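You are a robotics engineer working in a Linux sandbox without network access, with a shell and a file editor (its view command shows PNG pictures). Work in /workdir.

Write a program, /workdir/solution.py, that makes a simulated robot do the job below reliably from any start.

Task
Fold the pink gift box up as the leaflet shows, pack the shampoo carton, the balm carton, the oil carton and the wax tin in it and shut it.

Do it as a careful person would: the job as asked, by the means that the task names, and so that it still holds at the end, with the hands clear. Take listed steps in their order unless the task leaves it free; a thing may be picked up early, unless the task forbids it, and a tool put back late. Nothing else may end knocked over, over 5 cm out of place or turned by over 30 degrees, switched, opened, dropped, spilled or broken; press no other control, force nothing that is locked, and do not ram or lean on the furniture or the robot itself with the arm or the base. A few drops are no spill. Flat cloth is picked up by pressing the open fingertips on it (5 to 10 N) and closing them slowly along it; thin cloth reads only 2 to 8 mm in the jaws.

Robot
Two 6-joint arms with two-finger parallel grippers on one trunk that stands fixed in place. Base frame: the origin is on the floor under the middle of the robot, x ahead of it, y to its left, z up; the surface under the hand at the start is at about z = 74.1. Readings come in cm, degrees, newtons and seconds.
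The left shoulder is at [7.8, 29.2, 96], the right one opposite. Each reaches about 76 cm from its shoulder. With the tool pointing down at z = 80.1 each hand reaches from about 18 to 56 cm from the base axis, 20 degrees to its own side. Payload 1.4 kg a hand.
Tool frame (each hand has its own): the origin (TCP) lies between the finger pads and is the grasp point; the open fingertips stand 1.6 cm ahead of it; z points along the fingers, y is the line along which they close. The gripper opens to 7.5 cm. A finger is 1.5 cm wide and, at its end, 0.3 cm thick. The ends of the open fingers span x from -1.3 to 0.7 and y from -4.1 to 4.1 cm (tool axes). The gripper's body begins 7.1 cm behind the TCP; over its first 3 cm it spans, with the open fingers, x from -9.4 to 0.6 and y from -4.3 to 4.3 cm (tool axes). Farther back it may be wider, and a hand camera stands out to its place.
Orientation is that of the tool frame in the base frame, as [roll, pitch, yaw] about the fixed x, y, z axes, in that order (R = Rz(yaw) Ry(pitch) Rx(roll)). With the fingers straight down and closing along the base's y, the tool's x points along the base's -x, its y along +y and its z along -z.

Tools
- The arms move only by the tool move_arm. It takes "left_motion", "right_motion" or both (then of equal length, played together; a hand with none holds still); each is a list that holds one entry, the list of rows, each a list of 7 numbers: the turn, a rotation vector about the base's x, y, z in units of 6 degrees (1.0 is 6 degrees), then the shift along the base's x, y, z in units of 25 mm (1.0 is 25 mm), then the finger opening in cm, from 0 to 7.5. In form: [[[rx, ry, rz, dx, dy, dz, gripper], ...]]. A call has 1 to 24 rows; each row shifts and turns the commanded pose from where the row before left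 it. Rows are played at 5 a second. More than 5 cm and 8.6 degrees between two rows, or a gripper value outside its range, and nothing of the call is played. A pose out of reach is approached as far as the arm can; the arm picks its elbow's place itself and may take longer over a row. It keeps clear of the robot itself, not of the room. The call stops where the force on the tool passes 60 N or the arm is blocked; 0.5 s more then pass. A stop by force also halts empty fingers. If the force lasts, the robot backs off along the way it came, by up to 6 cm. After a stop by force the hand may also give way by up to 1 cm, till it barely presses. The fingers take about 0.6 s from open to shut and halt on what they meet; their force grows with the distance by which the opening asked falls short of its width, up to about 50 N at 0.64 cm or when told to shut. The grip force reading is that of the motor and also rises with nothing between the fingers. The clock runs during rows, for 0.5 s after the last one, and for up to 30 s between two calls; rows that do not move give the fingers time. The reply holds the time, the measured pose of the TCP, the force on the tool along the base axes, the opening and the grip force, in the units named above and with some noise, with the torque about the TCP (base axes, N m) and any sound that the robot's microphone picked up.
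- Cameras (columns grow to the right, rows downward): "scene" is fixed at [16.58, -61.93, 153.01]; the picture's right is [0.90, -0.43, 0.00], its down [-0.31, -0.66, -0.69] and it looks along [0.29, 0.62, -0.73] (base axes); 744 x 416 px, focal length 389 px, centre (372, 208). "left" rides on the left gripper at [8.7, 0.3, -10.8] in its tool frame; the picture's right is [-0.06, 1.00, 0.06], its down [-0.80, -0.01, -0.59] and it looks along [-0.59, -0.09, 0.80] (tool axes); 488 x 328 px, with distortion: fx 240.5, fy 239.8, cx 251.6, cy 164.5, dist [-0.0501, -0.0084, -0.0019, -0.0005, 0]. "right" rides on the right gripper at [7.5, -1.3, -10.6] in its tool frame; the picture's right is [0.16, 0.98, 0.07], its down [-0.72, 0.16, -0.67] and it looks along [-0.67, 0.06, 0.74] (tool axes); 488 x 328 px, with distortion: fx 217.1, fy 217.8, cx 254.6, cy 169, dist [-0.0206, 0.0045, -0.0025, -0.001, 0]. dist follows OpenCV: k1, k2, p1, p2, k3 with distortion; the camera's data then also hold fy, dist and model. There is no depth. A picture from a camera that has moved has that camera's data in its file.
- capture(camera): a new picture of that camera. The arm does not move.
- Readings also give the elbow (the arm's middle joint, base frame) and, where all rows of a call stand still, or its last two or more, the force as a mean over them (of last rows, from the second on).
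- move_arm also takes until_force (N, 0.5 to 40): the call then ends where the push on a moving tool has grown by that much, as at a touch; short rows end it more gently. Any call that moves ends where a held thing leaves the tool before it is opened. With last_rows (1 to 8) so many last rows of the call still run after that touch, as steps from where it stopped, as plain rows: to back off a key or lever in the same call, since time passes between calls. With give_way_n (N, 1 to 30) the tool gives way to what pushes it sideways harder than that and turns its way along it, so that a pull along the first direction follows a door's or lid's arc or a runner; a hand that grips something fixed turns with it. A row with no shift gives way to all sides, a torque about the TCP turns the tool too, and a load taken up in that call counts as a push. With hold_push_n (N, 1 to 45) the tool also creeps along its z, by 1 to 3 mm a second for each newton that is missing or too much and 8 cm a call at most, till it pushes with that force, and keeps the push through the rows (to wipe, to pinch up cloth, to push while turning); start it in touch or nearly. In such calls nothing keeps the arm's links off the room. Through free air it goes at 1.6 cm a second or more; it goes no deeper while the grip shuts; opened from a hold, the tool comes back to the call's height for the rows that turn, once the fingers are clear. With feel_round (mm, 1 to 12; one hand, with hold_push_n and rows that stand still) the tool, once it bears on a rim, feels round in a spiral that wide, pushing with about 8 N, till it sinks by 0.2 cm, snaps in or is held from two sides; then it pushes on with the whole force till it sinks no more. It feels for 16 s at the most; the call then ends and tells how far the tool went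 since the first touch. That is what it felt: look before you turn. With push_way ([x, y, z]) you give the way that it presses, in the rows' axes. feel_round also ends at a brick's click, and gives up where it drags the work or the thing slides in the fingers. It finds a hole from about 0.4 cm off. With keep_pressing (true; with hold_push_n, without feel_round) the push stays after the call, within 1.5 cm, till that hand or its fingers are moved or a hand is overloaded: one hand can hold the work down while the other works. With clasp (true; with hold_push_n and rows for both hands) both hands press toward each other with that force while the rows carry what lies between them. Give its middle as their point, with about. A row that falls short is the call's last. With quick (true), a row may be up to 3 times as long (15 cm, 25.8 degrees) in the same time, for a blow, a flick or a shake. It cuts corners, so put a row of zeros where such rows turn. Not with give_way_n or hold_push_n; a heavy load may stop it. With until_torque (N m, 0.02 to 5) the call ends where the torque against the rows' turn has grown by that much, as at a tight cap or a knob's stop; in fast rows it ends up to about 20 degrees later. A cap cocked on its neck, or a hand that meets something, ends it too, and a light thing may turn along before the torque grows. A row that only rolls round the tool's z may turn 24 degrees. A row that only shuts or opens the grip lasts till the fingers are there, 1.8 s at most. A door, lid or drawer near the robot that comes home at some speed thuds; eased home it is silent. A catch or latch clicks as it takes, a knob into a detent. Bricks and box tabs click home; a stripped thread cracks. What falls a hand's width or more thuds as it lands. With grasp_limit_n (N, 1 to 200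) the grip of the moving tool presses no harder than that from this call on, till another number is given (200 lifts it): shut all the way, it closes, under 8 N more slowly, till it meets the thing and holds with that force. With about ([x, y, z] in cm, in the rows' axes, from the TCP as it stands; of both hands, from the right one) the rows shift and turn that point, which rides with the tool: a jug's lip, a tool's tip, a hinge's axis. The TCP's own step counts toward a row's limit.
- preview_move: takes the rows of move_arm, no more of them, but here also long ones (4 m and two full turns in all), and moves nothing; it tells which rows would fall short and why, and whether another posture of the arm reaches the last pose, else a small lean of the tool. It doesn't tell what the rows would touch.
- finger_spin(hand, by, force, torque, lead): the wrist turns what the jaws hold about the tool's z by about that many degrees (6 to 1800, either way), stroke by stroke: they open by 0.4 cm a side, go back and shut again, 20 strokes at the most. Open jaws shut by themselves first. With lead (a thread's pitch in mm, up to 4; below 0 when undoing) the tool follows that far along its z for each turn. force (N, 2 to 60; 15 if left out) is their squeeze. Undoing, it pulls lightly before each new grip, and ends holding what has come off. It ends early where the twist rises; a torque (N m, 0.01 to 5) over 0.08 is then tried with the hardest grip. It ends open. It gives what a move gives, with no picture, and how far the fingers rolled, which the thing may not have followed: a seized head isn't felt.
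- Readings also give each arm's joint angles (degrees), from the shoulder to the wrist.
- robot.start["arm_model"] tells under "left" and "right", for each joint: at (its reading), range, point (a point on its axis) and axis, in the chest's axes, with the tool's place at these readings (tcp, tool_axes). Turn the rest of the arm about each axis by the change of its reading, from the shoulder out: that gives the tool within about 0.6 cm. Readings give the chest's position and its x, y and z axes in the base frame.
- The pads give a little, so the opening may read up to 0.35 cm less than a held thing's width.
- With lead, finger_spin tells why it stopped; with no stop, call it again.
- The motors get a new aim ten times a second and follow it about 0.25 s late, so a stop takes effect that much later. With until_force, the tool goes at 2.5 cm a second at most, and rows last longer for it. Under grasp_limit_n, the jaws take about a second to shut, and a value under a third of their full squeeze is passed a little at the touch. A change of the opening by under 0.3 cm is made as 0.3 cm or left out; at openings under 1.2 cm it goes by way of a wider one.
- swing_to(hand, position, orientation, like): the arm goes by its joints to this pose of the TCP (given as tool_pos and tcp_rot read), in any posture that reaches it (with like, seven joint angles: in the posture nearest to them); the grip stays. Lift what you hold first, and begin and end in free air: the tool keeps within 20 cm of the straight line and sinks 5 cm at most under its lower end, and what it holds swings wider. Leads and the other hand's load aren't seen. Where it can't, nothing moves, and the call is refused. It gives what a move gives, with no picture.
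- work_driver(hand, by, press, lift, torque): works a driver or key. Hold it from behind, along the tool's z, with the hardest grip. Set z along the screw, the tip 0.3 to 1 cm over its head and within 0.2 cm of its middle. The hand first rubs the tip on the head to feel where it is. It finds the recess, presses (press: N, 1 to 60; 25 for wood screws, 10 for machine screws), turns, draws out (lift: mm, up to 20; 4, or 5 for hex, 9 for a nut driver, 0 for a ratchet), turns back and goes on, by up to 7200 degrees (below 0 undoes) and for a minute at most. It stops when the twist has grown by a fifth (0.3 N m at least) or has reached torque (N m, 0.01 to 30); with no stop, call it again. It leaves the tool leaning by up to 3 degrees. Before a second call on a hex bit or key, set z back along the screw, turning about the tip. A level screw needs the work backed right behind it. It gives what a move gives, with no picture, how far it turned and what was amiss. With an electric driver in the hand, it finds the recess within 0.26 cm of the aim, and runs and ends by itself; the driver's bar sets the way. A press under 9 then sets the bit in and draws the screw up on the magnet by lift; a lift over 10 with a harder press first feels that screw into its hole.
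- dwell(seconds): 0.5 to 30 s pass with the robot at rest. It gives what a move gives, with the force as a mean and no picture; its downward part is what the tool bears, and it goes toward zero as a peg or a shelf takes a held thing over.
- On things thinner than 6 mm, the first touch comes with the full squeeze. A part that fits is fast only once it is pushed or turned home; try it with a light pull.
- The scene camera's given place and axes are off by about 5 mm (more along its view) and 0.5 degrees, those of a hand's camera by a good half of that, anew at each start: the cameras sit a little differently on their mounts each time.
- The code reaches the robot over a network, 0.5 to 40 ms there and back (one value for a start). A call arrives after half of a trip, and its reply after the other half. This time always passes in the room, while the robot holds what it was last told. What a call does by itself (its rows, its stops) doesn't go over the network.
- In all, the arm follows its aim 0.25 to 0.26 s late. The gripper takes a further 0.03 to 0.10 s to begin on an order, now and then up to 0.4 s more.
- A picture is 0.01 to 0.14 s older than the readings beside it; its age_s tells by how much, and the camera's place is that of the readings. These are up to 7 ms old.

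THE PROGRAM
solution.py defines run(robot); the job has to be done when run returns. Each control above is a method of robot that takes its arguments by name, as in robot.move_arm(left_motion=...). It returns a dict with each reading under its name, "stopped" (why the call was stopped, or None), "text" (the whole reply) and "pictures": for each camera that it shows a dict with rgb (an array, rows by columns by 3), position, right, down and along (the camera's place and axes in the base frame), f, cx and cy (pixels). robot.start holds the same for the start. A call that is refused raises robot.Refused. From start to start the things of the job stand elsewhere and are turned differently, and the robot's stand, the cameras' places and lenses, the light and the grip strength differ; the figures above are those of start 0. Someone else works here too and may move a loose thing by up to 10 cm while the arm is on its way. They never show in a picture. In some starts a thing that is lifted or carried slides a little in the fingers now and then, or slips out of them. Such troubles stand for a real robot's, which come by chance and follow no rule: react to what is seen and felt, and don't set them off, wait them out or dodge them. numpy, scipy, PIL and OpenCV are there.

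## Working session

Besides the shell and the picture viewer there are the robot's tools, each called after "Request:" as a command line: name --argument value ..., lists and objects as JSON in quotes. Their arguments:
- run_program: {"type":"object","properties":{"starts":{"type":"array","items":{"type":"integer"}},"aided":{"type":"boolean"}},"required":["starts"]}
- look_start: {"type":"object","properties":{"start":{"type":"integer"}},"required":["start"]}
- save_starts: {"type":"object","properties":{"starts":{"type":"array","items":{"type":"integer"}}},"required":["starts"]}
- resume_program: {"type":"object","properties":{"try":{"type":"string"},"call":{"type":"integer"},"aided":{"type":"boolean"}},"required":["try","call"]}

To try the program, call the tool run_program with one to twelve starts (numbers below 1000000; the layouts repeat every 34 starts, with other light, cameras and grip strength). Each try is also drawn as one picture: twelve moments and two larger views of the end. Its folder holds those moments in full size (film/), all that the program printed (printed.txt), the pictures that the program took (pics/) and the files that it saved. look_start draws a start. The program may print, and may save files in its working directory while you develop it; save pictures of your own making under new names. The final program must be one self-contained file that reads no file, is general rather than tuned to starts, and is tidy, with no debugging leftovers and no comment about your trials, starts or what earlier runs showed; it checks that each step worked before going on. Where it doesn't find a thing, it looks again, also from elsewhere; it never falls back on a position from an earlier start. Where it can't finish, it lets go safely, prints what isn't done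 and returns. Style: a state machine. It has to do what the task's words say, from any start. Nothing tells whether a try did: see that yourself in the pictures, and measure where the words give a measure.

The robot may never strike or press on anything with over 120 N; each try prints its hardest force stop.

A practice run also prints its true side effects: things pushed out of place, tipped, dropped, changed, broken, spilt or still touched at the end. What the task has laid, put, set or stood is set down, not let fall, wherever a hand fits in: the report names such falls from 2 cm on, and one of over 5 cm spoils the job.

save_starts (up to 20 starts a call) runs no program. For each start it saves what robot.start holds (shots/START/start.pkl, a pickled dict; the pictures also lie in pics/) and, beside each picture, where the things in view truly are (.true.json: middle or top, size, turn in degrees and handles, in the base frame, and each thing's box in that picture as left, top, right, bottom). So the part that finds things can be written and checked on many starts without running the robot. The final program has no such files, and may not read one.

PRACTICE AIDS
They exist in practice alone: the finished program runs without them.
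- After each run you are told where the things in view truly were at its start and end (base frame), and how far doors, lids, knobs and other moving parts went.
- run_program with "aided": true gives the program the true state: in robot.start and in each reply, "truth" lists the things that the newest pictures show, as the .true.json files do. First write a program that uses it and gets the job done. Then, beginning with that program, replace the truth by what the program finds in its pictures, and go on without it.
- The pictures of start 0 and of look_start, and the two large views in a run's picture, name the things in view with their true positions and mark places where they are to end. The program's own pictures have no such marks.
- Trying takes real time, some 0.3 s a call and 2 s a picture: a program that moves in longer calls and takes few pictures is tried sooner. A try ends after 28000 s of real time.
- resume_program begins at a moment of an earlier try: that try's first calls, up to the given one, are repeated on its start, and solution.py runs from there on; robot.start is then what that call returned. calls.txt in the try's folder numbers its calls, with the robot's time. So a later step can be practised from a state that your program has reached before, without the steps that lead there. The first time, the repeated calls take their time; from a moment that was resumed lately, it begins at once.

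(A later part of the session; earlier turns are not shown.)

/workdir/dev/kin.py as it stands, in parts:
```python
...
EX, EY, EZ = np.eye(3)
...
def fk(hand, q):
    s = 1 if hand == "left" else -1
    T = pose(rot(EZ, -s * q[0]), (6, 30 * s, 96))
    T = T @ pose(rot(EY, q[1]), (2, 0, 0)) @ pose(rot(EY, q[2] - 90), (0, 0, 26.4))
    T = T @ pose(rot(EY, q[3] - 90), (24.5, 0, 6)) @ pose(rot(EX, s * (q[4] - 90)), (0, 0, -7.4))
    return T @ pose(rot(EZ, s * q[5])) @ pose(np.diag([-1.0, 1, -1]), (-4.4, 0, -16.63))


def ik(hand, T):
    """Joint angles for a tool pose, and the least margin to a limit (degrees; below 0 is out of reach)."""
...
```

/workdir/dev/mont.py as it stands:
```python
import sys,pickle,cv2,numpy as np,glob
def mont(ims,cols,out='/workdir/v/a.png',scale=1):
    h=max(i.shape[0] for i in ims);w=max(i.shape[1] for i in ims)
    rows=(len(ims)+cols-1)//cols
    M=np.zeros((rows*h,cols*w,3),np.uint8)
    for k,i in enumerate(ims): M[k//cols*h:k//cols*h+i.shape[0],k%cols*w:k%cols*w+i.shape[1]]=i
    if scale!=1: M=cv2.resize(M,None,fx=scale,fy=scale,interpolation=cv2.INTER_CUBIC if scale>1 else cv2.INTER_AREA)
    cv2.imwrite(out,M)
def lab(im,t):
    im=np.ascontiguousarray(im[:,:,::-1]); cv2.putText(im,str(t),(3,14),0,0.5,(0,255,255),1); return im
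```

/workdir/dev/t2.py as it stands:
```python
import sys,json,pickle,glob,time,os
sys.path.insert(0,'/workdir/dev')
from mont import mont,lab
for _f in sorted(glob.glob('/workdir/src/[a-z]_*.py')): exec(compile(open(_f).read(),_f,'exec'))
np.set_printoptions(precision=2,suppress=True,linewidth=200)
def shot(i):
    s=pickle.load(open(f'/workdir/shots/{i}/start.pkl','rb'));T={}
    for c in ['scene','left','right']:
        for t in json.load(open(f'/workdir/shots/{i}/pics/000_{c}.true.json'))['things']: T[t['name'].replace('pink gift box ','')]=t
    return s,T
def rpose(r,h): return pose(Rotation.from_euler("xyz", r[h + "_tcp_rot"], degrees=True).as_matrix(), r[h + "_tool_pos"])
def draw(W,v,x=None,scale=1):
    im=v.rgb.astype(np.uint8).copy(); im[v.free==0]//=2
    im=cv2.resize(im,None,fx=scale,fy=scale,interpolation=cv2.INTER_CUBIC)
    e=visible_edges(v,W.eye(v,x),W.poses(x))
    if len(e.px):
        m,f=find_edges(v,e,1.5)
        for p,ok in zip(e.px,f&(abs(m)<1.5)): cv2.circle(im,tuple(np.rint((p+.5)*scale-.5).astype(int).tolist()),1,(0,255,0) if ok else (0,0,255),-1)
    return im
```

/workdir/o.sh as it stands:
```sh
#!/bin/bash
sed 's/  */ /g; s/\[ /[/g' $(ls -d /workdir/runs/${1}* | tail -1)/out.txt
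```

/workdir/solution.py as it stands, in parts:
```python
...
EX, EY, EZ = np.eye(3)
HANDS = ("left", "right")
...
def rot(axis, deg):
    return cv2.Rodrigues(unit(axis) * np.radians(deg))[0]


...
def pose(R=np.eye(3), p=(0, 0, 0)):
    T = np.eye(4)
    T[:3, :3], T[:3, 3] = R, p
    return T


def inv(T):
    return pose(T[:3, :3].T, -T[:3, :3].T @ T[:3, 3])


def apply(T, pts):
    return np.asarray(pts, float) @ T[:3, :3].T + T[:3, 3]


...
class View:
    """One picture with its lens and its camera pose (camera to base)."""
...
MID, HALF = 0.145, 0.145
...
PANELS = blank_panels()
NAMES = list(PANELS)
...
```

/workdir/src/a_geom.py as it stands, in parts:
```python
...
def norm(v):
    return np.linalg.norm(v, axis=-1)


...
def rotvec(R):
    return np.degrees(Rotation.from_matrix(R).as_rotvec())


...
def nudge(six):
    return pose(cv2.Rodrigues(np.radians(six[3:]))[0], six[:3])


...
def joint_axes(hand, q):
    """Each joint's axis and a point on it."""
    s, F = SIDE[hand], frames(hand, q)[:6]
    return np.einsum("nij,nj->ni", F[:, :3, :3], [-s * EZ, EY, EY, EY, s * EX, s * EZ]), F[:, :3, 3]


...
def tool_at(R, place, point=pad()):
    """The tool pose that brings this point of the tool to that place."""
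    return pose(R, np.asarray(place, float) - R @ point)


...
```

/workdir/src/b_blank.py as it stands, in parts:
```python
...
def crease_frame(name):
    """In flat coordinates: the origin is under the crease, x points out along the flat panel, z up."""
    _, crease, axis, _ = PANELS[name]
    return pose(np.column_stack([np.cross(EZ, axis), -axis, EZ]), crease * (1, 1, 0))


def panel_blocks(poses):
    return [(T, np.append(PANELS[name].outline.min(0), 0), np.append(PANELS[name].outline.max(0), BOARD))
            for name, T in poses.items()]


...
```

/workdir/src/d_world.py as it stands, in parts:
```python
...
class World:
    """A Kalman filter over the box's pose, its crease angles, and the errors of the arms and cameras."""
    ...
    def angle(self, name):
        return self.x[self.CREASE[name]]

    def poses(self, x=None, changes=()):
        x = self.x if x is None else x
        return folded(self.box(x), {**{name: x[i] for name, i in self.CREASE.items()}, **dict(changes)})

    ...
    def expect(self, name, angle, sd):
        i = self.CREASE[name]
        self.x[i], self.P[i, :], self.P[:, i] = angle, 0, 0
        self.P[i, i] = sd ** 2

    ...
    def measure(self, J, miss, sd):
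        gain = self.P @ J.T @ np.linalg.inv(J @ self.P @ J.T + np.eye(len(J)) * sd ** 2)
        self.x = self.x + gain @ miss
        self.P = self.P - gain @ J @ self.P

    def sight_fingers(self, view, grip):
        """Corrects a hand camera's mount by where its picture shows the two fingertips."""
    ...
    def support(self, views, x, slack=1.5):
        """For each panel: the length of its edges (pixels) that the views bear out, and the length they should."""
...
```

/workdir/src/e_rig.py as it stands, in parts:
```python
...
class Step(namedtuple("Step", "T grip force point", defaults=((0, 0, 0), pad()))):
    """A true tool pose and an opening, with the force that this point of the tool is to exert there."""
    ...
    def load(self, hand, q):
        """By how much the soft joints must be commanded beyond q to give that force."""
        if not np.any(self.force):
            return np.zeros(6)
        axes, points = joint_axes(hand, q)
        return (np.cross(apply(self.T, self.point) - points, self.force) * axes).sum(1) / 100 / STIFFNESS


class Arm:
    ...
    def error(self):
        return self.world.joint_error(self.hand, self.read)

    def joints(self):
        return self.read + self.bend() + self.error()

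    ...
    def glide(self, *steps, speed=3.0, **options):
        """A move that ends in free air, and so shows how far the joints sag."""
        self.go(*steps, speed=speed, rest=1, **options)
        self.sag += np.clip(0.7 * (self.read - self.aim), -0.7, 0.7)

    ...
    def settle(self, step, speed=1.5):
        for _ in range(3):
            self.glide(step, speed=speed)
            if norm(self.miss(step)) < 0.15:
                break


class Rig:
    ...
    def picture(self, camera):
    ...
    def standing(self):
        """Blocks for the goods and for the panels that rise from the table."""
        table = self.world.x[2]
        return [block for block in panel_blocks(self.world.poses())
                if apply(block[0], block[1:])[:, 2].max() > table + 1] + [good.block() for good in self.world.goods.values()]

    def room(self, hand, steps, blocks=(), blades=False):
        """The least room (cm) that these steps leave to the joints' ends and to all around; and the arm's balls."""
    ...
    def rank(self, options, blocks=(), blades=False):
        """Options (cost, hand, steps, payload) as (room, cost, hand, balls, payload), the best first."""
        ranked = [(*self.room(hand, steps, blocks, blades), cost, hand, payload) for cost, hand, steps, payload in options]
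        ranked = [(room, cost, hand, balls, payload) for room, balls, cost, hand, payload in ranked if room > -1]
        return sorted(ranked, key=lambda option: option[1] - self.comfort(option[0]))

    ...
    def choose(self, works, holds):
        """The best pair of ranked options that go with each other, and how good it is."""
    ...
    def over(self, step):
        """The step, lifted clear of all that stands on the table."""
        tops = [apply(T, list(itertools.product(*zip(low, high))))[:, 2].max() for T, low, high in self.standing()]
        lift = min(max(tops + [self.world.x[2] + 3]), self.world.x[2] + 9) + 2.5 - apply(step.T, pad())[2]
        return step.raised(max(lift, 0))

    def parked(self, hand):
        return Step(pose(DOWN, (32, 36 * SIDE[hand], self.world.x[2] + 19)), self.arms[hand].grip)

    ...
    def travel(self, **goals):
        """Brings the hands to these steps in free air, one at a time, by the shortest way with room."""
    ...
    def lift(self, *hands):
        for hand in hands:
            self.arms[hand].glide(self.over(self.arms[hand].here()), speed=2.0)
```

```bash
cd /workdir; head -5 runs/021_start14/calls.txt; cat > src/f_fold.py <<'E'


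# ---------------------------------------------------------------- folding

OUTER, INNER = 1, -1


def fingertip(lean, across):
    """The lowest corner of a fingertip when the hand leans so far toward its camera."""
    return np.array([0.4 if lean >= 0 else -0.55, across, 1.6])


class Stance(namedtuple("Stance", "world hand crease along turn lean slant")):
    """A hand that closes across a crease. Places are given as x (out from the crease) and z (over the table)."""

    def frame(self):
        return self.world.box() @ crease_frame(self.crease)

    def point(self, finger, grip):
        return fingertip(self.lean, -np.sign(self.turn) * finger * grip / 2)

    def step(self, x, z, tilt, grip, finger=OUTER, force=(0, 0)):
        """A positive tilt raises the outer finger."""
        F, point = self.frame(), self.point(finger, grip)
        R = F[:3, :3] @ rot(EY, -tilt) @ rot(EZ, self.turn) @ DOWN @ rot(EY, -self.lean)
        return Step(tool_at(R, apply(F, (x, self.along, z)), point), grip, F[:3, :3] @ (force[0], 0, force[1]), point)

    def where(self, arm, finger=OUTER):
        return apply(inv(self.frame()) @ arm.place(), self.point(finger, arm.width))[::2]

    def behind(self, length, angle, push=0.0, overlap=1.2):
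        """The outer finger behind a flap of this length that stands at this angle."""
        out, on = np.array([cos(angle), sin(angle)]), np.array([-sin(angle), cos(angle)])
        steep = max(angle, 90 - self.slant)
        x, z = (0, MID) + length * out - MID * on - overlap * np.array([cos(steep), sin(steep)])
        force = push * (on - np.interp(steep - angle, (0, 25), (0, 1.4)) * out)
        return self.step(x, max(z, 0.1), -np.interp(angle, (75, 130), (self.slant, 12)), 3.0, force=force)


class Hold(namedtuple("Hold", "world hand x y turn lean grip")):
    """Fingertips that press the blank to the table."""

    def step(self, z=BOARD, force=(0, 0, 0)):
        box, point = self.world.box(), fingertip(self.lean, 0)
        R = box[:3, :3] @ rot(EZ, self.turn) @ DOWN @ rot(EY, -self.lean)
        return Step(tool_at(R, apply(box, (self.x, self.y, z)), point), self.grip, force, point)


def flap_length(name):
    outline = PANELS[name].outline
    return apply(inv(crease_frame(name)), np.column_stack([outline, np.zeros(len(outline))]))[:, 0].max()


class Folder(Rig):
    """The ways of bending the card."""

    def stances(self, crease, alongs, slants=(25,), leans=(-10, 3, 14, 25)):
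        for hand, along, turn, lean, slant in itertools.product(HANDS, alongs, (90, -90), leans, slants):
            cost = 0.02 * abs(lean - 3) + 0.06 * abs(along - alongs[0]) + 0.04 * (slants[0] - slant)
            yield cost, Stance(self.world, hand, crease, along, turn, lean, slant)

    def holds(self, places, blocks, grip=6.0):
        options = []
        for hand, (x, y, cost), turn, lean in itertools.product(HANDS, places, range(0, 360, 30), (-20, 3, 20, 35)):
            hold = Hold(self.world, hand, x, y, turn, lean, grip)
            options.append((cost + 0.012 * abs(lean), hand, [hold.step(force=(0, 0, -22)), hold.step(7.5)], hold))
        return self.rank(options, blocks, True)

    def felt(self, arm, point, height):
        """Takes in that this point of the tool rests so high over the table."""
        world = self.world
        place = apply(arm.place(), point)
        axes, points = joint_axes(arm.hand, arm.joints())
        J = np.zeros((1, len(world.x)))
        J[0, 2] = -1
        J[0, world.OFFSET[arm.hand]] = J[0, world.PLAY[arm.hand]] = RAD * np.cross(axes, place - points)[:, 2]
        miss = world.x[2] + height - place[2]
        if abs(miss) < 0.6:
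            world.measure(J, [miss], 0.06)

    def press(self, hold, force=22):
        arm = self.arms[hold.hand]
        arm.settle(hold.step(1.2))
        arm.go(hold.step(), hold.step(force=(0, 0, -force)))

    def crack(self, stance, length, span=7.3, tilt=24):
        """Pinches a flat flap between its edge and a finger pressed on the card, and tilts till its crease gives."""
        arm, level = self.arms[stance.hand], -0.45 / span / RAD
        arm.glide(stance.step(length + 1, 2.5, 2 * level, span))
        self.look([stance.hand])
        arm.settle(stance.step(length + 0.8, 0.6, 2 * level, span))
        arm.go(stance.step(length + 0.8, -0.2, 2 * level, span, force=(0, -3)), speed=0.5)
        self.felt(arm, stance.point(OUTER, span), 0.02)
        arm.go(stance.step(length - 0.3, 0, 2 * level, span, force=(-6, -2)), speed=0.5)
        x = stance.where(arm, INNER)[0]

        def pinch(angle, width):
            return stance.step(x, BOARD, angle, width, INNER, (-3, -22))._replace(grip=span - 2.5)

        arm.go(pinch(level, span)._replace(grip=span))
        arm.go(pinch(level, span - 0.1), rest=2, grasp_limit_n=8)
        arm.go(pinch(3, arm.width))
        arm.go(pinch(tilt, arm.width - 0.4), grasp_limit_n=14)
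        x = stance.where(arm, INNER)[0]
        arm.go(stance.step(x, BOARD, tilt, WIDE, INNER), stance.step(x + 0.8, 2.5, tilt, WIDE, INNER), grasp_limit_n=200)

    def sweep(self, stance, length, start, top, force, strokes):
        """Takes a flap whose edge is off the table over to the top angle, and presses it there."""
        arm = self.arms[stance.hand]
        arm.glide(stance.step(length + 1, 2.5 + length * sin(start), -stance.slant, 3.0))
        arm.settle(stance.step(length * cos(start) + 0.8, max(length * sin(start) - 1, 0.15), -stance.slant, 3.0))
        arm.go(*[stance.behind(length, angle, 3) for angle in np.arange(start, 100, 12)], speed=0.6)
        for _ in range(strokes):
            arm.go(*[stance.behind(length, angle, 3.5) for angle in np.linspace(100, top, 5)], speed=0.6)
            end = stance.behind(length, top, 0.5 * force)
            arm.go(end._replace(force=end.force - 0.5 * force * EZ))
            arm.go(*[stance.behind(length, angle) for angle in np.linspace(top, 92, 5)], speed=0.8)
E
cat > dev/hook.py <<'E'


# ======== dev hook
import pickle, base64, zlib, traceback, time
np.set_printoptions(suppress=True, linewidth=200, precision=2)
SHORT = {"left side":"side-","right side":"side+","left front ear":"front ear-","right front ear":"front ear+","left back ear":"back ear-","right back ear":"back ear+","front wall":"front","wall top":"rim","inner wall":"inner","back wall":"back","lid":"lid","left lid wing":"wing-","right lid wing":"wing+","lid flap":"flap"}
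AB = {n: n.replace("front ear", "fe").replace("back ear", "be").replace("side", "s").replace("wing", "w") for n in NAMES}
class Dev:
    ang = {}; box = None; things = {}; calls = 0; clock = 0; verbose = True; rig = None; looks = []; cheat = True; said = {}; keep = True
def P(*a):
    with open("out.txt", "a") as f: f.write(" ".join(str(x) for x in a) + "\n")
def dnote(r):
    for t in r.get("truth") or []:
        n = t["name"].replace("pink gift box ", "")
        if n in SHORT: Dev.ang[SHORT[n]] = t["now"]
        elif n == "pink gift box": Dev.box = t
        else: Dev.things[n] = t
    Dev.clock = r.get("clock", Dev.clock)
def tstr(full=False):
    now = {AB[n]: int(round(a)) for n, a in Dev.ang.items()}
    if Dev.box: now["box"] = "%.1f,%.1f,%.0f,t%s" % (*Dev.box["centre"][:2], Dev.box["yaw"], Dev.box["tilt"])
    s = " ".join(f"{n}={a}" for n, a in now.items() if (a != 0 if full else Dev.said.get(n, 0) != a))
    Dev.said = now
    return s
class Spy:
    def __init__(s, r): s._r = r; s.start = r.start; s.Refused = r.Refused; dnote(r.start)
    def __getattr__(s, n):
        def f(**kw):
            Dev.calls += 1
            r = getattr(s._r, n)(**kw); dnote(r)
            if n != "capture":
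                for l in r["text"].split("\n"):
                    if not l.startswith(("clock", "left_", "right_", "chest")) and "joints allow" not in l: P("  >>", l[:200])
            return r
        return f
_go = Arm.go
def go(self, *steps, **kw):
    try: _go(self, *steps, **kw)
    finally:
        if Dev.verbose and steps:
            B = inv(self.world.box()); s = steps[-1]; t = tstr()
            if t or np.any(s.force) or Dev.verbose > 1:
                P(f"  {self.hand[0]}", apply(B @ self.place(), s.point).round(1), "m", (B[:3, :3] @ self.miss(s)).round(1), "F", (B[:3, :3] @ -self.force).round().astype(int), "g%.1f" % self.width, t)
Arm.go = go
_look = Rig.look
def slim(v):
    return dict(camera=v.camera, pic=v.pic, free=np.packbits(v.free), read=v.read, bend=v.bend)
_vi = View.__init__
def vi(self, camera, picture):
    _vi(self, camera, picture); self.pic = dict(picture); self.pic["rgb"] = cv2.imencode(".png", np.asarray(picture["rgb"], np.uint8))[1]
View.__init__ = vi
def look(self, cameras=(*HANDS, "scene"), doubts=None):
    W = self.world; x0, P0 = W.x.copy(), W.P.copy()
    views = _look(self, cameras, doubts)
    if Dev.keep: Dev.looks.append(dict(views=[slim(v) for v in views], x=x0, P=P0, x1=W.x.copy(), doubts=doubts, ang=dict(Dev.ang), box=Dev.box, things=dict(Dev.things), mounts=W.mounts, call=Dev.calls))
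    hit, due = W.support(views, W.x)
    bad = {n: (round(W.angle(n)), round(a)) for n, a in Dev.ang.items() if abs(W.angle(n) - a) > 3 or n in (doubts or {})}
    e = W.x[:4] - [*Dev.box["centre"][:2], Dev.box["foot_top_z"][0], Dev.box["yaw"]] if Dev.box else W.x[:4]
    if bad or Dev.verbose > 1 or abs(e[:3]).max() > 0.5 or hit.sum() < 0.55 * due.sum():
        P(f" look#{len(Dev.looks)-1} c{Dev.calls}", "".join(c[0] for c in cameras), "sup %.2f" % (hit.sum() / (due.sum() + 1)), e.round(1), " ".join(f"{AB[n]}:{a}/{b}" for n, (a, b) in bad.items()))
    if Dev.cheat:
        for n, (a, b) in bad.items():
            if abs(a - b) > 6: W.expect(n, b, 2)
    return views
Rig.look = look
def checkpoint(rig, tag):
    rig.arms["left"].go(rest=1)
    d = dict(world={k: v for k, v in rig.world.__dict__.items() if k != "goods"}, goods={n: tuple(g) for n, g in rig.world.goods.items()},
             arms={h: {k: v for k, v in a.__dict__.items() if k not in ("robot", "world")} for h, a in rig.arms.items()},
             rig={k: v for k, v in rig.__dict__.items() if k not in ("robot", "world", "arms")}, ang=Dev.ang, box=Dev.box, things=Dev.things, calls=Dev.calls)
    pickle.dump(d, open(f"ck_{tag}.pkl", "wb")); P(f"CHECKPOINT {tag} call {Dev.calls} t={Dev.clock:.0f}", tstr(True))
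def restore(cls, robot):
    d = pickle.loads(zlib.decompress(base64.b64decode(CK)))
    rig = cls.__new__(cls); rig.__dict__.update(d["rig"]); rig.robot = robot
    rig.world = World(None); rig.world.__dict__.update(d["world"]); rig.arms = {}
    rig.world.goods = {n: Good(*g) for n, g in d["goods"].items()}
    for h in HANDS:
        a = rig.arms[h] = Arm.__new__(Arm); a.__dict__.update(d["arms"][h]); a.robot, a.world = robot, rig.world
    Dev.ang, Dev.box, Dev.things, Dev.calls = d["ang"], d["box"], d["things"], d["calls"]; tstr()
    return rig
def short(s): return None if s is None else tuple(round(x, 1) if isinstance(x, float) else x for x in s[1:])
def run(robot):
    try: main(Spy(robot))
    except Exception: P(traceback.format_exc()[-900:])
    P(f"END call {Dev.calls} t={Dev.clock:.0f}", tstr(True))
    pickle.dump(Dev.looks, open("looks.pkl", "wb"))
E
cat > mk.py <<'E'
#!/usr/bin/env python3
import sys,glob,zlib,base64,py_compile
s="".join(open(f).read() for f in sorted(glob.glob('/workdir/src/[a-z]_*.py')))
if len(sys.argv)>1:
    s+=open('/workdir/dev/hook.py').read()
    s+="CK = %r\n"%(base64.b64encode(zlib.compress(open(glob.glob('/workdir/runs/%s*/ck_%s.pkl'%(sys.argv[2],sys.argv[3]))[0],'rb').read())) if len(sys.argv)>2 else None)
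    s+=open('/workdir/dev/%s.py'%sys.argv[1]).read()
open('/workdir/solution.py','w').write(s);py_compile.compile('/workdir/solution.py',doraise=True)
E
chmod +x mk.py; mkdir -p dev/old; mv dev/e[0-9]*.py dev/old/
cat > dev/x1.py <<'E'
def dev_survey(r):
    W = r.world
    r.picture("scene"); b = Dev.box
    W.x[:4] = [*b["centre"][:2], b["foot_top_z"][0], b["yaw"]]; W.P[:4, :4] = np.diag([0.5, 0.5, 0.5, 1]) ** 2
    r.fence = W.box() @ pose(rot(EZ, 0 if cos(W.x[3]) > 0 else 180)) @ pose(p=(17.9, 0, 0))
    for h in HANDS:
        r.travel(**{OTHER[h]: r.parked(OTHER[h])})
        V = []
        for turn, z in ((-40, 13), (20, 9), (-90, 9)):
            R = rot(EZ, 180 + turn * SIDE[h]) @ DOWN if False else rot(EZ, turn * SIDE[h]) @ DOWN
            r.travel(**{h: Step(tool_at(R, apply(W.box(), (0, 0, z))), 3.0)})
            v = r.picture(h); P(h, W.sight_fingers(v, r.arms[h].width), r.arms[h].read.round()); r.look([h])
    r.look()
def side(r, name, force=8, strokes=1):
    W = r.world; L = flap_length(name); s = 1 if name[-1] == "+" else -1
    def keys(st): return [st.step(L + 1, 6, -7, 7.3), st.step(L + 1, 0, -7, 7.3), st.step(L - 7.3, BOARD, 24, 7, INNER, (-3, -22)), st.step(L + 1, 3, -st.slant, 3)] + [st.behind(L, a, 4) for a in (10, 75, 145)]
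    t0 = time.process_time()
    works = r.rank([(c, st.hand, keys(st), st) for c, st in r.stances(name, (0, -3, 3, -6, 6), (25, 12))])
    holds = r.holds([(-s * x, y, 0.1 * x) for x in (0, 3) for y in (-6, 6)], r.standing() + [b for b in panel_blocks({name: W.poses(changes={name: 140})[name]})])
    score, st, hold = r.choose(works, holds); P(name, "%.1f" % score, short(st), short(hold), len(works), len(holds), "cpu %.1f" % (time.process_time() - t0))
    r.travel(**{hold.hand: r.over(hold.step()), st.hand: r.over(st.step(L + 1, 0, -7, 7.3))})
    r.look(); r.press(hold)
    r.crack(st, L); r.look(doubts={name: (0, 40)})
    r.sweep(st, L, W.angle(name), 140, 8, 1)
    arm = r.arms[st.hand]
    for f, top in force:
        arm.go(*[st.behind(L, angle, 3.5) for angle in np.linspace(100, 140, 5)], speed=0.6)
        end = st.behind(L, top, 0.5 * f)
        arm.go(end._replace(force=end.force - 0.5 * f * EZ))
        arm.go(*[st.behind(L, angle) for angle in np.linspace(top, 75, 5)], speed=0.8)
    r.lift(st.hand); r.look(doubts={name: (0, 110)}); r.lift(hold.hand)
def main(robot):
    r = Folder(robot); dev_survey(r); checkpoint(r, "seen")
    side(r, "side-", ((16, 145), (24, 150), (32, 155), (40, 160)))
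    checkpoint(r, "s1")
E
./mk.py x1
```

```text
1 0.0 s capture
2 0.1 s capture
3 0.1 s capture
4 1.7 s move_arm
5 4.5 s move_arm
```

Request:
run_program --starts '[14]' --aided true

```text
start 14: the program ran to its end; ended at 98 s after 74 calls; force stops 0; side effects: none; picture: runs/023_start14/film.png
truly, at the start (base frame, cm): pink gift box middle [39.6, -3.4, 74.2], turned -9.0 degrees; shampoo carton middle [37.3, -35.5, 75.2], turned -90.0 degrees; pink gift box inside top [39.6, -3.3, 74.4], turned -9.0 degrees; balm carton middle [54.0, 34.3, 75.1], turned 18.0 degrees; oil carton middle [52.1, -31.5, 75.1], turned -6.0 degrees; wax tin middle [44.3, 46.0, 75.2], turned -179.0 degrees; pink gift box left lid wing middle [32.6, 18.8, 74.2], turned to 0.0 degrees (shut 90.0, open 0.0); pink gift box lid middle [42.9, 16.8, 74.2], turned to 0.0 degrees (shut 90.0, open 0.0); pink gift box left back ear middle [29.9, 8.8, 74.2], turned to 0.0 degrees (shut 90.0, open 0.0); pink gift box lid flap middle [44.4, 26.3, 74.2], turned to 0.0 degrees (shut 90.0, open 0.0); pink gift box back wall middle [41.3, 7.0, 74.2], turned to -0.0 degrees (shut 90.0, open 0.0); pink gift box left front ear middle [26.5, -12.2, 74.2], turned to -0.0 degrees (shut 90.0, open 0.0); pink gift box wall top middle [37.5, -16.5, 74.2], turned to -0.0 degrees (shut 90.0, open 0.0); pink gift box right lid wing middle [53.3, 15.5, 74.2], turned to 0.0 degrees (shut 90.0, open 0.0); pink gift box front wall middle [37.9, -13.8, 74.2], turned to -0.0 degrees (shut 90.0, open 0.0); pink gift box inner wall middle [37.0, -19.1, 74.2], turned to 0.0 degrees (shut 90.0, open 0.0)
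truly, at the end (base frame, cm): pink gift box middle [39.6, -3.5, 74.2], turned -9.0 degrees; shampoo carton middle [37.3, -35.5, 75.2], turned -90.0 degrees; pink gift box inside top [39.6, -3.3, 74.4], turned -9.0 degrees; balm carton middle [54.0, 34.3, 75.1], turned 18.0 degrees; oil carton middle [52.1, -31.5, 75.1], turned -6.0 degrees; wax tin middle [44.3, 46.0, 75.2], turned -179.0 degrees; pink gift box left back ear middle [29.9, 8.7, 74.2], turned to 0.0 degrees (shut 90.0, open 0.0); pink gift box front wall middle [37.9, -13.9, 74.2], turned to 0.0 degrees (shut 90.0, open 0.0); pink gift box left side middle [28.2, -1.6, 74.2], turned to 0.0 degrees (shut 90.0, open 0.0); pink gift box wall top middle [37.4, -16.5, 74.2], turned to -0.0 degrees (shut 90.0, open 0.0); pink gift box right front ear middle [49.2, -15.9, 74.2], turned to 0.0 degrees (shut 90.0, open 0.0); pink gift box back wall middle [41.3, 6.9, 74.2], turned to -0.0 degrees (shut 90.0, open 0.0); pink gift box right side middle [50.9, -5.3, 74.2], turned to 0.0 degrees (shut 90.0, open 0.0); pink gift box inner wall middle [37.0, -19.1, 74.2], turned to -0.0 degrees (shut 90.0, open 0.0); pink gift box left lid wing middle [32.6, 18.8, 74.2], turned to 0.0 degrees (shut 90.0, open 0.0); pink gift box left front ear middle [26.5, -12.2, 74.2], turned to 0.1 degrees (shut 90.0, open 0.0)
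truly, parts that move: pink gift box left lid wing turns from 90 (shut) to 0 (open) degrees: 0 at the start, 0 to 0 on the way, 0 at the end; pink gift box lid turns from 90 (shut) to 0 (open) degrees: 0 at the start, 0 to 0 on the way, -0 at the end; pink gift box left back ear turns from 90 (shut) to 0 (open) degrees: 0 at the start, 0 to 0 on the way, 0 at the end; pink gift box lid flap turns from 90 (shut) to 0 (open) degrees: 0 at the start, 0 to 0 on the way, 0 at the end; pink gift box back wall turns from 90 (shut) to 0 (open) degrees: -0 at the start, -0 to -0 on the way, -0 at the end; pink gift box left front ear turns from 90 (shut) to 0 (open) degrees: -0 at the start, -0 to 0.1 on the way, 0.1 at the end; pink gift box wall top turns from 90 (shut) to 0 (open) degrees: -0 at the start, -0 to -0 on the way, -0 at the end; pink gift box right lid wing turns from 90 (shut) to 0 (open) degrees: 0 at the start, 0 to 0 on the way, 0 at the end
```

```bash
cd /workdir; ./o.sh
```

```text
 r [-2.8 -33.6 17.4] m [-0. -0.1 -0. ] F [0 1 0] g7.5 box=39.6,-3.4,-9,t0
left True [44. 67. 30. 88. 90. 4.]
 look#0 c5 l sup 0.91 [0.7 -0.5 0.2 -0.2] 
left True [39. 62. 40. 79. 90. 58.]
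 look#1 c9 l sup 0.85 [0.6 -0.5 0.2 -0. ] 
left True [48. 69. 28. 85. 90. -43.]
 look#2 c12 l sup 0.94 [0.6 -0.4 0.2 -0. ] 
right True [38. 52. 50. 79. 90. -2.]
 look#3 c16 r sup 0.89 [0.2 -0.9 0. -0.3] 
right True [33. 44. 73. 59. 87. 54.]
 look#4 c19 r sup 0.90 [0.1 -0.8 0.1 -0.7] 
right True [43. 45. 72. 60. 87. -46.]
 look#5 c22 r sup 0.90 [-0.1 -1. 0.1 -0.6] 
 look#6 c25 lrs sup 0.91 [0.1 -0.8 -0.2 -0.8] 
CHECKPOINT seen call 26 t=31 box=39.6,-3.4,-9,t0
side- -5.7 ('left', 'side-', -6, 90, 25, 12) ('right', 3, -6, 120, 35, 6.0) 65 200 cpu 0.6
 look#7 c31 lrs sup 0.84 [0. -0.9 -0.3 -1.2] 
 r [3.4 -5.8 0.5] m [0.4 0.2 0.2] F [0 -1 -22] g6.0 
 look#8 c37 l sup 0.78 [0.1 -0.9 -0.3 -1.3] 
 l [-14.9 6. 0.4] m [-0.2 0. 0.6] F [1 -2 -10] g7.3 
 l [-14.5 6.2 -0. ] m [-0.9 0.2 -0. ] F [7 0 0] g7.4 s-=1
 l [-6.5 6.1 0.8] m [0.8 0.1 0.5] F [-4 1 -19] g7.3 s-=0
 l [-6.8 6.2 0.6] m [0.5 0.2 0.3] F [-1 -2 -23] g6.7 
 l [-6.8 6. 0.6] m [0.4 -0. 0.4] F [5 0 -24] g6.7 s-=7
 l [-6.5 6.1 0.5] m [0.7 0.1 0.2] F [4 -1 -23] g4.9 s-=0
 look#9 c48 lrs sup 0.78 [0. -1. -0.2 -1.5] s-:0/0
 l [-6. 5.2 4.8] m [3. -0.8 1.1] F [2 0 0] g3.0 
 l [-4.9 6. 2.5] m [1.6 -0. -0. ] F [1 -1 -1] g3.0 
 l [-5.8 6.8 1.3] m [0.7 0.8 -1.2] F [2 -1 -1] g3.0 
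 l [-5. 6. 2.5] m [1.5 -0. -0.1] F [1 -2 -1] g3.0 
 l [-5.9 7.6 0.5] m [0.4 1.6 -1.8] F [2 0 -6] g3.0 
 l [-4.8 5.8 2.5] m [1.7 -0.2 -0. ] F [2 -2 -1] g3.0 
 l [-5.7 7.4 0.7] m [0.5 1.4 -1.4] F [4 -1 -16] g3.0 
 l [-4.9 5.9 2.6] m [1.7 -0.1 0.1] F [1 -1 -1] g3.0 
 l [-5.7 7.1 0.9] m [0.3 1.1 -0.9] F [4 2 -26] g3.0 
 l [-5. 5.9 2.6] m [1.6 -0.1 0.1] F [1 0 0] g3.0 
 l [-6.2 7.3 0.5] m [-0.4 1.3 -1. ] F [8 -1 -38] g3.0 
 look#10 c72 lrs sup 0.76 [0. -1. -0.2 -1.5] s-:-3/0
 r [3.2 -5.7 6. ] m [0.3 0.3 0.5] F [-3 -1 2] g6.0 box=39.6,-3.5,-9,t0
CHECKPOINT s1 call 74 t=98 box=39.6,-3.5,-9,t0
END call 74 t=98 box=39.6,-3.5,-9,t0
```

```bash
cd /workdir; python3 - <<'E'
s=open('dev/x1.py').read()
open('dev/hook.py','a').write(s[:s.index("def side(")].replace("P(h, W.sight_fingers(v, r.arms[h].width), r.arms[h].read.round())","W.sight_fingers(v, r.arms[h].width) or P('no fingers')").replace("apply(W.box(), (0, 0, z))","(34, 8 * SIDE[h], W.x[2] + z)"))
E
sed -i 's/abs(e\[:3\]).max() > 0.5/abs(e[:3]).max() > 1.5/' dev/hook.py
cat > dev/x2.py <<'E'
def main(robot):
    r = Folder(robot); dev_survey(r); W = r.world; Dev.verbose = 0; S = []
    for h in HANDS:
        for turn, lean, tilt in ((0, 0, 0), (-40, 25, 0), (-40, -20, 0), (-40, 0, 25), (-40, 0, -25), (30, 20, 20)):
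            def st(z, f=0): return Step(tool_at(rot(EZ, turn * SIDE[h]) @ rot(EX, tilt) @ DOWN @ rot(EY, -lean), (34, W.x[1] + 5 * SIDE[h] + 8 * (h == "left"), W.x[2] + z)), 0, (0, 0, -f))
            if r.room(h, [st(0.3, 35)])[0] < 0: continue
            r.travel(**{OTHER[h]: r.parked(OTHER[h]), h: st(5)}); a = r.arms[h]
            a.settle(st(2.5)); r.look([h]); a.settle(st(1)); m = a.miss(st(1)); rows = []
            for f in (6, 15, 25, 35, 15, 6):
                a.go(st(0.29, f), rest=1); v = r.picture(h)
                x, _ = W.fit([v], W.x)
                rows.append(dict(f=f, read=a.read, cmd=a.command, err=a.error(), sag=a.sag.copy(), force=a.force, view=slim(v), x=W.x.copy(), P=W.P.copy(), mounts=W.mounts))
            S.append((h, rows))
            P(h, turn, lean, tilt, "miss", m.round(1), "z", np.array([apply(fk(h, q["read"] + q["err"]), pad())[2] - W.x[2] for q in rows]), "F", np.array([q["force"][2] for q in rows]).round(), tstr())
            a.glide(st(5))
    pickle.dump(S, open("give.pkl", "wb"))
E
./mk.py x2
```

```text
(no output)
```

Request:
run_program --starts '[14]' --aided true

```text
start 14: the program ran to its end; ended at 57 s after 60 calls; force stops 0; side effects: care box back is still touched; picture: runs/024_start14/film.png
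truly, at the start (base frame, cm): pink gift box middle [39.6, -3.4, 74.2], turned -9.0 degrees; shampoo carton middle [37.3, -35.5, 75.2], turned -90.0 degrees; pink gift box inside top [39.6, -3.3, 74.4], turned -9.0 degrees; balm carton middle [54.0, 34.3, 75.1], turned 18.0 degrees; oil carton middle [52.1, -31.5, 75.1], turned -6.0 degrees; wax tin middle [44.3, 46.0, 75.2], turned -179.0 degrees; pink gift box left lid wing middle [32.6, 18.8, 74.2], turned to 0.0 degrees (shut 90.0, open 0.0); pink gift box lid middle [42.9, 16.8, 74.2], turned to 0.0 degrees (shut 90.0, open 0.0); pink gift box left back ear middle [29.9, 8.8, 74.2], turned to 0.0 degrees (shut 90.0, open 0.0); pink gift box lid flap middle [44.4, 26.3, 74.2], turned to 0.0 degrees (shut 90.0, open 0.0); pink gift box back wall middle [41.3, 7.0, 74.2], turned to -0.0 degrees (shut 90.0, open 0.0); pink gift box left front ear middle [26.5, -12.2, 74.2], turned to -0.0 degrees (shut 90.0, open 0.0); pink gift box wall top middle [37.5, -16.5, 74.2], turned to -0.0 degrees (shut 90.0, open 0.0); pink gift box right lid wing middle [53.3, 15.5, 74.2], turned to 0.0 degrees (shut 90.0, open 0.0); pink gift box front wall middle [37.9, -13.8, 74.2], turned to -0.0 degrees (shut 90.0, open 0.0); pink gift box inner wall middle [37.0, -19.1, 74.2], turned to 0.0 degrees (shut 90.0, open 0.0)
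truly, at the end (base frame, cm): pink gift box middle [39.6, -3.4, 74.2], turned -9.0 degrees; shampoo carton middle [37.3, -35.5, 75.2], turned -90.0 degrees; pink gift box inside top [39.6, -3.3, 74.4], turned -9.0 degrees; balm carton middle [54.0, 34.3, 75.1], turned 18.0 degrees; oil carton middle [52.1, -31.5, 75.1], turned -6.0 degrees; wax tin middle [44.3, 46.0, 75.2], turned -179.0 degrees; pink gift box left back ear middle [29.9, 8.8, 74.2], turned to 0.0 degrees (shut 90.0, open 0.0); pink gift box back wall middle [41.3, 7.0, 74.2], turned to -0.1 degrees (shut 90.0, open 0.0); pink gift box left lid wing middle [32.6, 18.8, 74.3], turned to 0.1 degrees (shut 90.0, open 0.0); pink gift box lid middle [42.9, 16.8, 74.3], turned to 0.4 degrees (shut 90.0, open 0.0); pink gift box left side middle [28.2, -1.6, 74.2], turned to 0.0 degrees (shut 90.0, open 0.0); pink gift box lid flap middle [44.4, 26.3, 74.3], turned to -0.0 degrees (shut 90.0, open 0.0); pink gift box right back ear middle [52.6, 5.1, 74.2], turned to 0.0 degrees (shut 90.0, open 0.0); pink gift box right lid wing middle [53.3, 15.5, 74.3], turned to -0.0 degrees (shut 90.0, open 0.0); pink gift box left front ear middle [26.5, -12.2, 74.2], turned to -0.0 degrees (shut 90.0, open 0.0); pink gift box right side middle [51.0, -5.3, 74.2], turned to -0.0 degrees (shut 90.0, open 0.0)
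truly, parts that move: pink gift box left lid wing turns from 90 (shut) to 0 (open) degrees: 0 at the start, 0 to 0.1 on the way, 0.1 at the end; pink gift box lid turns from 90 (shut) to 0 (open) degrees: 0 at the start, 0 to 0.5 on the way, 0.4 at the end; pink gift box left back ear turns from 90 (shut) to 0 (open) degrees: 0 at the start, 0 to 0 on the way, 0 at the end; pink gift box lid flap turns from 90 (shut) to 0 (open) degrees: 0 at the start, 0 to 0 on the way, -0 at the end; pink gift box back wall turns from 90 (shut) to 0 (open) degrees: -0 at the start, -0.1 to -0 on the way, -0.1 at the end; pink gift box left front ear turns from 90 (shut) to 0 (open) degrees: -0 at the start, -0 to -0 on the way, -0 at the end; pink gift box wall top turns from 90 (shut) to 0 (open) degrees: -0 at the start, -0 to -0 on the way, -0 at the end; pink gift box right lid wing turns from 90 (shut) to 0 (open) degrees: 0 at the start, 0 to 0 on the way, -0 at the end
```

```bash
cd /workdir; ./o.sh
```

```text
 r [-2.8 -33.6 17.4] m [-0. -0.2 0. ] F [0 0 0] g7.5 box=39.6,-3.4,-9,t0
left 0 0 0 miss [-0.1 0. -0.2] z [0.22 0.15 0.11 -0.33 0.17 0.25] F [6. 15. 27. 34. 16. 6.] 
 >> left hand out of reach, approached as far as the arm can: row 1 (row 1: the arm would meet the robot's body; short by 0.4 cm and 1.0 degrees)
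Traceback (most recent call last):
 File "solution.py", line 998, in run
 try: main(Spy(robot))
 ~~~~^^^^^^^^^^^^
 File "solution.py", line 1025, in main
 a.go(st(0.29, f), rest=1); v = r.picture(h)
 ~~~~^^^^^^^^^^^^^^^^^^^^^
 File "solution.py", line 953, in go
 try: _go(self, *steps, **kw)
 ~~~^^^^^^^^^^^^^^^^^^^^
 File "solution.py", line 662, in go
 raise Setback(f"the {self.hand} arm was stopped")
<run_path>.Setback: the left arm was stopped

END call 60 t=57 box=39.6,-3.4,-9,t0
```

```bash
cd /workdir; sed -i 's/(34, W.x\[1\] + 5/(33 + 0.35 * max(lean, 0), W.x[1] + 5/' dev/x2.py; ./mk.py x2
```

```text
(no output)
```

Request:
run_program --starts '[14]' --aided true

```text
start 14: the program ran to its end; ended at 71 s after 79 calls; force stops 0; side effects: care box back is still touched; picture: runs/025_start14/film.png
truly, at the start (base frame, cm): pink gift box middle [39.6, -3.4, 74.2], turned -9.0 degrees; shampoo carton middle [37.3, -35.5, 75.2], turned -90.0 degrees; pink gift box inside top [39.6, -3.3, 74.4], turned -9.0 degrees; balm carton middle [54.0, 34.3, 75.1], turned 18.0 degrees; oil carton middle [52.1, -31.5, 75.1], turned -6.0 degrees; wax tin middle [44.3, 46.0, 75.2], turned -179.0 degrees; pink gift box left lid wing middle [32.6, 18.8, 74.2], turned to 0.0 degrees (shut 90.0, open 0.0); pink gift box lid middle [42.9, 16.8, 74.2], turned to 0.0 degrees (shut 90.0, open 0.0); pink gift box left back ear middle [29.9, 8.8, 74.2], turned to 0.0 degrees (shut 90.0, open 0.0); pink gift box lid flap middle [44.4, 26.3, 74.2], turned to 0.0 degrees (shut 90.0, open 0.0); pink gift box back wall middle [41.3, 7.0, 74.2], turned to -0.0 degrees (shut 90.0, open 0.0); pink gift box left front ear middle [26.5, -12.2, 74.2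], turned to -0.0 degrees (shut 90.0, open 0.0); pink gift box wall top middle [37.5, -16.5, 74.2], turned to -0.0 degrees (shut 90.0, open 0.0); pink gift box right lid wing middle [53.3, 15.5, 74.2], turned to 0.0 degrees (shut 90.0, open 0.0); pink gift box front wall middle [37.9, -13.8, 74.2], turned to -0.0 degrees (shut 90.0, open 0.0); pink gift box inner wall middle [37.0, -19.1, 74.2], turned to 0.0 degrees (shut 90.0, open 0.0)
truly, at the end (base frame, cm): pink gift box middle [39.6, -3.4, 74.2], turned -9.0 degrees; shampoo carton middle [37.3, -35.5, 75.2], turned -90.0 degrees; pink gift box inside top [39.6, -3.2, 74.4], turned -9.0 degrees; balm carton middle [54.0, 34.3, 75.1], turned 18.0 degrees; oil carton middle [52.1, -31.5, 75.1], turned -6.0 degrees; wax tin middle [44.3, 46.0, 75.2], turned -179.0 degrees; pink gift box left back ear middle [29.9, 8.8, 74.2], turned to 0.0 degrees (shut 90.0, open 0.0); pink gift box back wall middle [41.3, 7.0, 74.2], turned to -0.0 degrees (shut 90.0, open 0.0); pink gift box left lid wing middle [32.5, 18.9, 74.2], turned to 0.2 degrees (shut 90.0, open 0.0); pink gift box left side middle [28.2, -1.5, 74.2], turned to 0.0 degrees (shut 90.0, open 0.0); pink gift box lid middle [42.9, 16.9, 74.2], turned to 0.0 degrees (shut 90.0, open 0.0); pink gift box right back ear middle [52.6, 5.1, 74.2], turned to -0.0 degrees (shut 90.0, open 0.0); pink gift box lid flap middle [44.4, 26.3, 74.2], turned to -0.0 degrees (shut 90.0, open 0.0); pink gift box right lid wing middle [53.3, 15.5, 74.2], turned to 0.1 degrees (shut 90.0, open 0.0); pink gift box left front ear middle [26.5, -12.1, 74.2], turned to 0.0 degrees (shut 90.0, open 0.0); pink gift box right side middle [50.9, -5.2, 74.2], turned to -0.0 degrees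 (shut 90.0, open 0.0)
truly, parts that move: pink gift box left lid wing turns from 90 (shut) to 0 (open) degrees: 0 at the start, 0 to 0.2 on the way, 0.2 at the end; pink gift box lid turns from 90 (shut) to 0 (open) degrees: 0 at the start, 0 to 0.4 on the way, 0 at the end; pink gift box left back ear turns from 90 (shut) to 0 (open) degrees: 0 at the start, 0 to 0 on the way, 0 at the end; pink gift box lid flap turns from 90 (shut) to 0 (open) degrees: 0 at the start, 0 to 0 on the way, -0 at the end; pink gift box back wall turns from 90 (shut) to 0 (open) degrees: -0 at the start, -0.1 to -0 on the way, -0 at the end; pink gift box left front ear turns from 90 (shut) to 0 (open) degrees: -0 at the start, -0 to -0 on the way, 0 at the end; pink gift box wall top turns from 90 (shut) to 0 (open) degrees: -0 at the start, -0 to -0 on the way, -0 at the end; pink gift box right lid wing turns from 90 (shut) to 0 (open) degrees: 0 at the start, 0 to 0.1 on the way, 0.1 at the end
```

```bash
cd /workdir; ./o.sh; cat >> dev/t2.py <<'E'
def unslim(d):
    p=dict(d['pic']);p['rgb']=cv2.imdecode(p['rgb'],1);v=View(d['camera'],p);v.read,v.bend=d['read'],d['bend']
    v.free=np.unpackbits(d['free'])[:v.free.size].reshape(v.free.shape);return v
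E
python3 - <<'E'
exec(open('/workdir/dev/t2.py').read())
S=pickle.load(open(sorted(glob.glob('/workdir/runs/*/give.pkl'))[-1],'rb'))
A=[];b=[]
for h,rows in S:
    E=[]
    for q in rows:
        W=World(q['mounts']);W.x,W.P=q['x'].copy(),q['P'].copy(); i=W.PLAY[h]; W.P[i,i]+=1.5
        v=unslim(q['view']);x,_=W.fit([v],W.x)
        T=W.box()@inv(W.box(x))@W.eye(v,x)@inv(W.mounts[h]@nudge(W.x[W.MOUNT[h]]))
        E.append((ik(h,T)-q['read']-q['err'],q['read']-q['cmd'],apply(T,pad())-apply(fk(h,q['read']+q['err']),pad())))
    for k in (1,2,3): A.append(E[k][1]-E[0][1]);b.append(E[k][0]-E[0][0])
    print(h[0],A[-1].round(1),b[-1].round(1),E[0][2],E[3][2])
A=np.array(A);b=np.array(b);print((A*b).sum(0)/(A*A).sum(0))
E
```

```text
 r [-2.8 -33.5 17.4] m [-0. -0.1 -0. ] F [0 1 0] g7.5 box=39.6,-3.4,-9,t0
left 0 0 0 miss [-0.2 0.1 -0.3] z [0.21 0.13 0.07 -0.36 0.15 0.21] F [7. 15. 25. 33. 14. 4.] 
left -40 25 0 miss [0.1 0.1 -0.1] z [0.24 0.09 -0.52 -0.62 0.1 0.22] F [8. 20. 26. 38. 19. 8.] 
 >> stops so far: 1
 >> stopped in row 1 (left hand): the arm was blocked (hand on something outside); the commanded pose is now the measured one
Traceback (most recent call last):
 File "solution.py", line 998, in run
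 try: main(Spy(robot))
 ~~~~^^^^^^^^^^^^
 File "solution.py", line 1025, in main
 a.go(st(0.29, f), rest=1); v = r.picture(h)
 ~~~~^^^^^^^^^^^^^^^^^^^^^
 File "solution.py", line 953, in go
 try: _go(self, *steps, **kw)
 ~~~^^^^^^^^^^^^^^^^^^^^
 File "solution.py", line 662, in go
 raise Setback(f"the {self.hand} arm was stopped")
<run_path>.Setback: the left arm was stopped

END call 79 t=71 box=39.6,-3.4,-9,t0Traceback (most recent call last):
  File "<stdin>", line 2, in <module>
IndexError: list index out of range
```

```bash
cd /workdir; python3 - <<'E'
s=open('dev/x2.py').read()
s=s.replace("for f in (6, 15, 25, 35, 15, 6):","for f in (5, 12, 18, 24, 28, 32, 36):").replace("""                a.go(st(0.29, f), rest=1); v = r.picture(h)
""","""                try: a.go(st(0.29, f), rest=1); v = r.picture(h)
                except Setback: P("blocked at", f, st(0.29, f).load(h, ik(h, st(0.29).T))); break
""").replace("            a.glide(st(5))","""            q = rows[-1]; A, B = fk(h, [q["read"], q["cmd"]]); P("    lag", (q["cmd"] - q["read"]).round(1), "%.1f %.0f" % (norm(A[:3, 3] - B[:3, 3]), norm(rotvec(A[:3, :3].T @ B[:3, :3]))), (q["read"] - rows[0]["read"]).round(1))
            a.glide(st(5))""").replace("if r.room(h, [st(0.3, 35)])[0] < 0: continue","if r.room(h, [st(0.3, 35)])[0] < 0: P('skip'); continue")
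open('dev/x2.py','w').write(s)
E
./mk.py x2
```

```text
(no output)
```

Request:
run_program --starts '[14]' --aided true

```text
start 14: the program ran to its end; ended at 235 s after 294 calls; force stops 0; side effects: care box front is still touched; picture: runs/026_start14/film.png
truly, at the start (base frame, cm): pink gift box middle [39.6, -3.4, 74.2], turned -9.0 degrees; shampoo carton middle [37.3, -35.5, 75.2], turned -90.0 degrees; pink gift box inside top [39.6, -3.3, 74.4], turned -9.0 degrees; balm carton middle [54.0, 34.3, 75.1], turned 18.0 degrees; oil carton middle [52.1, -31.5, 75.1], turned -6.0 degrees; wax tin middle [44.3, 46.0, 75.2], turned -179.0 degrees; pink gift box left lid wing middle [32.6, 18.8, 74.2], turned to 0.0 degrees (shut 90.0, open 0.0); pink gift box lid middle [42.9, 16.8, 74.2], turned to 0.0 degrees (shut 90.0, open 0.0); pink gift box left back ear middle [29.9, 8.8, 74.2], turned to 0.0 degrees (shut 90.0, open 0.0); pink gift box lid flap middle [44.4, 26.3, 74.2], turned to 0.0 degrees (shut 90.0, open 0.0); pink gift box back wall middle [41.3, 7.0, 74.2], turned to -0.0 degrees (shut 90.0, open 0.0); pink gift box left front ear middle [26.5, -12.2, 74.2], turned to -0.0 degrees (shut 90.0, open 0.0); pink gift box wall top middle [37.5, -16.5, 74.2], turned to -0.0 degrees (shut 90.0, open 0.0); pink gift box right lid wing middle [53.3, 15.5, 74.2], turned to 0.0 degrees (shut 90.0, open 0.0); pink gift box front wall middle [37.9, -13.8, 74.2], turned to -0.0 degrees (shut 90.0, open 0.0); pink gift box inner wall middle [37.0, -19.1, 74.2], turned to 0.0 degrees (shut 90.0, open 0.0)
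truly, at the end (base frame, cm): pink gift box middle [37.3, -5.0, 74.2], turned -12.0 degrees; shampoo carton middle [37.3, -35.5, 75.2], turned -90.0 degrees; pink gift box inside top [37.4, -4.8, 74.4], turned -12.0 degrees; balm carton middle [54.0, 34.3, 75.1], turned 18.0 degrees; oil carton middle [52.1, -31.5, 75.1], turned -6.0 degrees; wax tin middle [44.3, 46.0, 75.2], turned -179.0 degrees; pink gift box front wall middle [35.2, -15.3, 74.2], turned to -0.0 degrees (shut 90.0, open 0.0); pink gift box wall top middle [34.7, -17.9, 74.2], turned to 0.1 degrees (shut 90.0, open 0.0); pink gift box inner wall middle [34.1, -20.5, 74.2], turned to 0.0 degrees (shut 90.0, open 0.0); pink gift box left front ear middle [23.9, -13.2, 74.2], turned to 0.1 degrees (shut 90.0, open 0.0); pink gift box left side middle [26.1, -2.7, 74.2], turned to 0.1 degrees (shut 90.0, open 0.0); pink gift box right front ear middle [46.4, -17.8, 74.3], turned to 0.1 degrees (shut 90.0, open 0.0); pink gift box right side middle [48.6, -7.3, 74.3], turned to 0.5 degrees (shut 90.0, open 0.0); pink gift box back wall middle [39.5, 5.3, 74.2], turned to -0.0 degrees (shut 90.0, open 0.0); pink gift box left back ear middle [28.2, 7.6, 74.3], turned to 0.2 degrees (shut 90.0, open 0.0); pink gift box lid flap middle [43.4, 24.5, 74.2], turned to 0.0 degrees (shut 90.0, open 0.0)
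truly, parts that move: pink gift box left lid wing turns from 90 (shut) to 0 (open) degrees: 0 at the start, 0 to 0.2 on the way, 0.2 at the end; pink gift box lid turns from 90 (shut) to 0 (open) degrees: 0 at the start, 0 to 0.5 on the way, 0 at the end; pink gift box left back ear turns from 90 (shut) to 0 (open) degrees: 0 at the start, 0 to 0.2 on the way, 0.2 at the end; pink gift box lid flap turns from 90 (shut) to 0 (open) degrees: 0 at the start, 0 to 0 on the way, 0 at the end; pink gift box back wall turns from 90 (shut) to 0 (open) degrees: -0 at the start, -0.1 to -0 on the way, -0 at the end; pink gift box left front ear turns from 90 (shut) to 0 (open) degrees: -0 at the start, -0 to 0.1 on the way, 0.1 at the end; pink gift box wall top turns from 90 (shut) to 0 (open) degrees: -0 at the start, -0 to 0.1 on the way, 0.1 at the end; pink gift box right lid wing turns from 90 (shut) to 0 (open) degrees: 0 at the start, 0 to 0.1 on the way, 0.1 at the end
```

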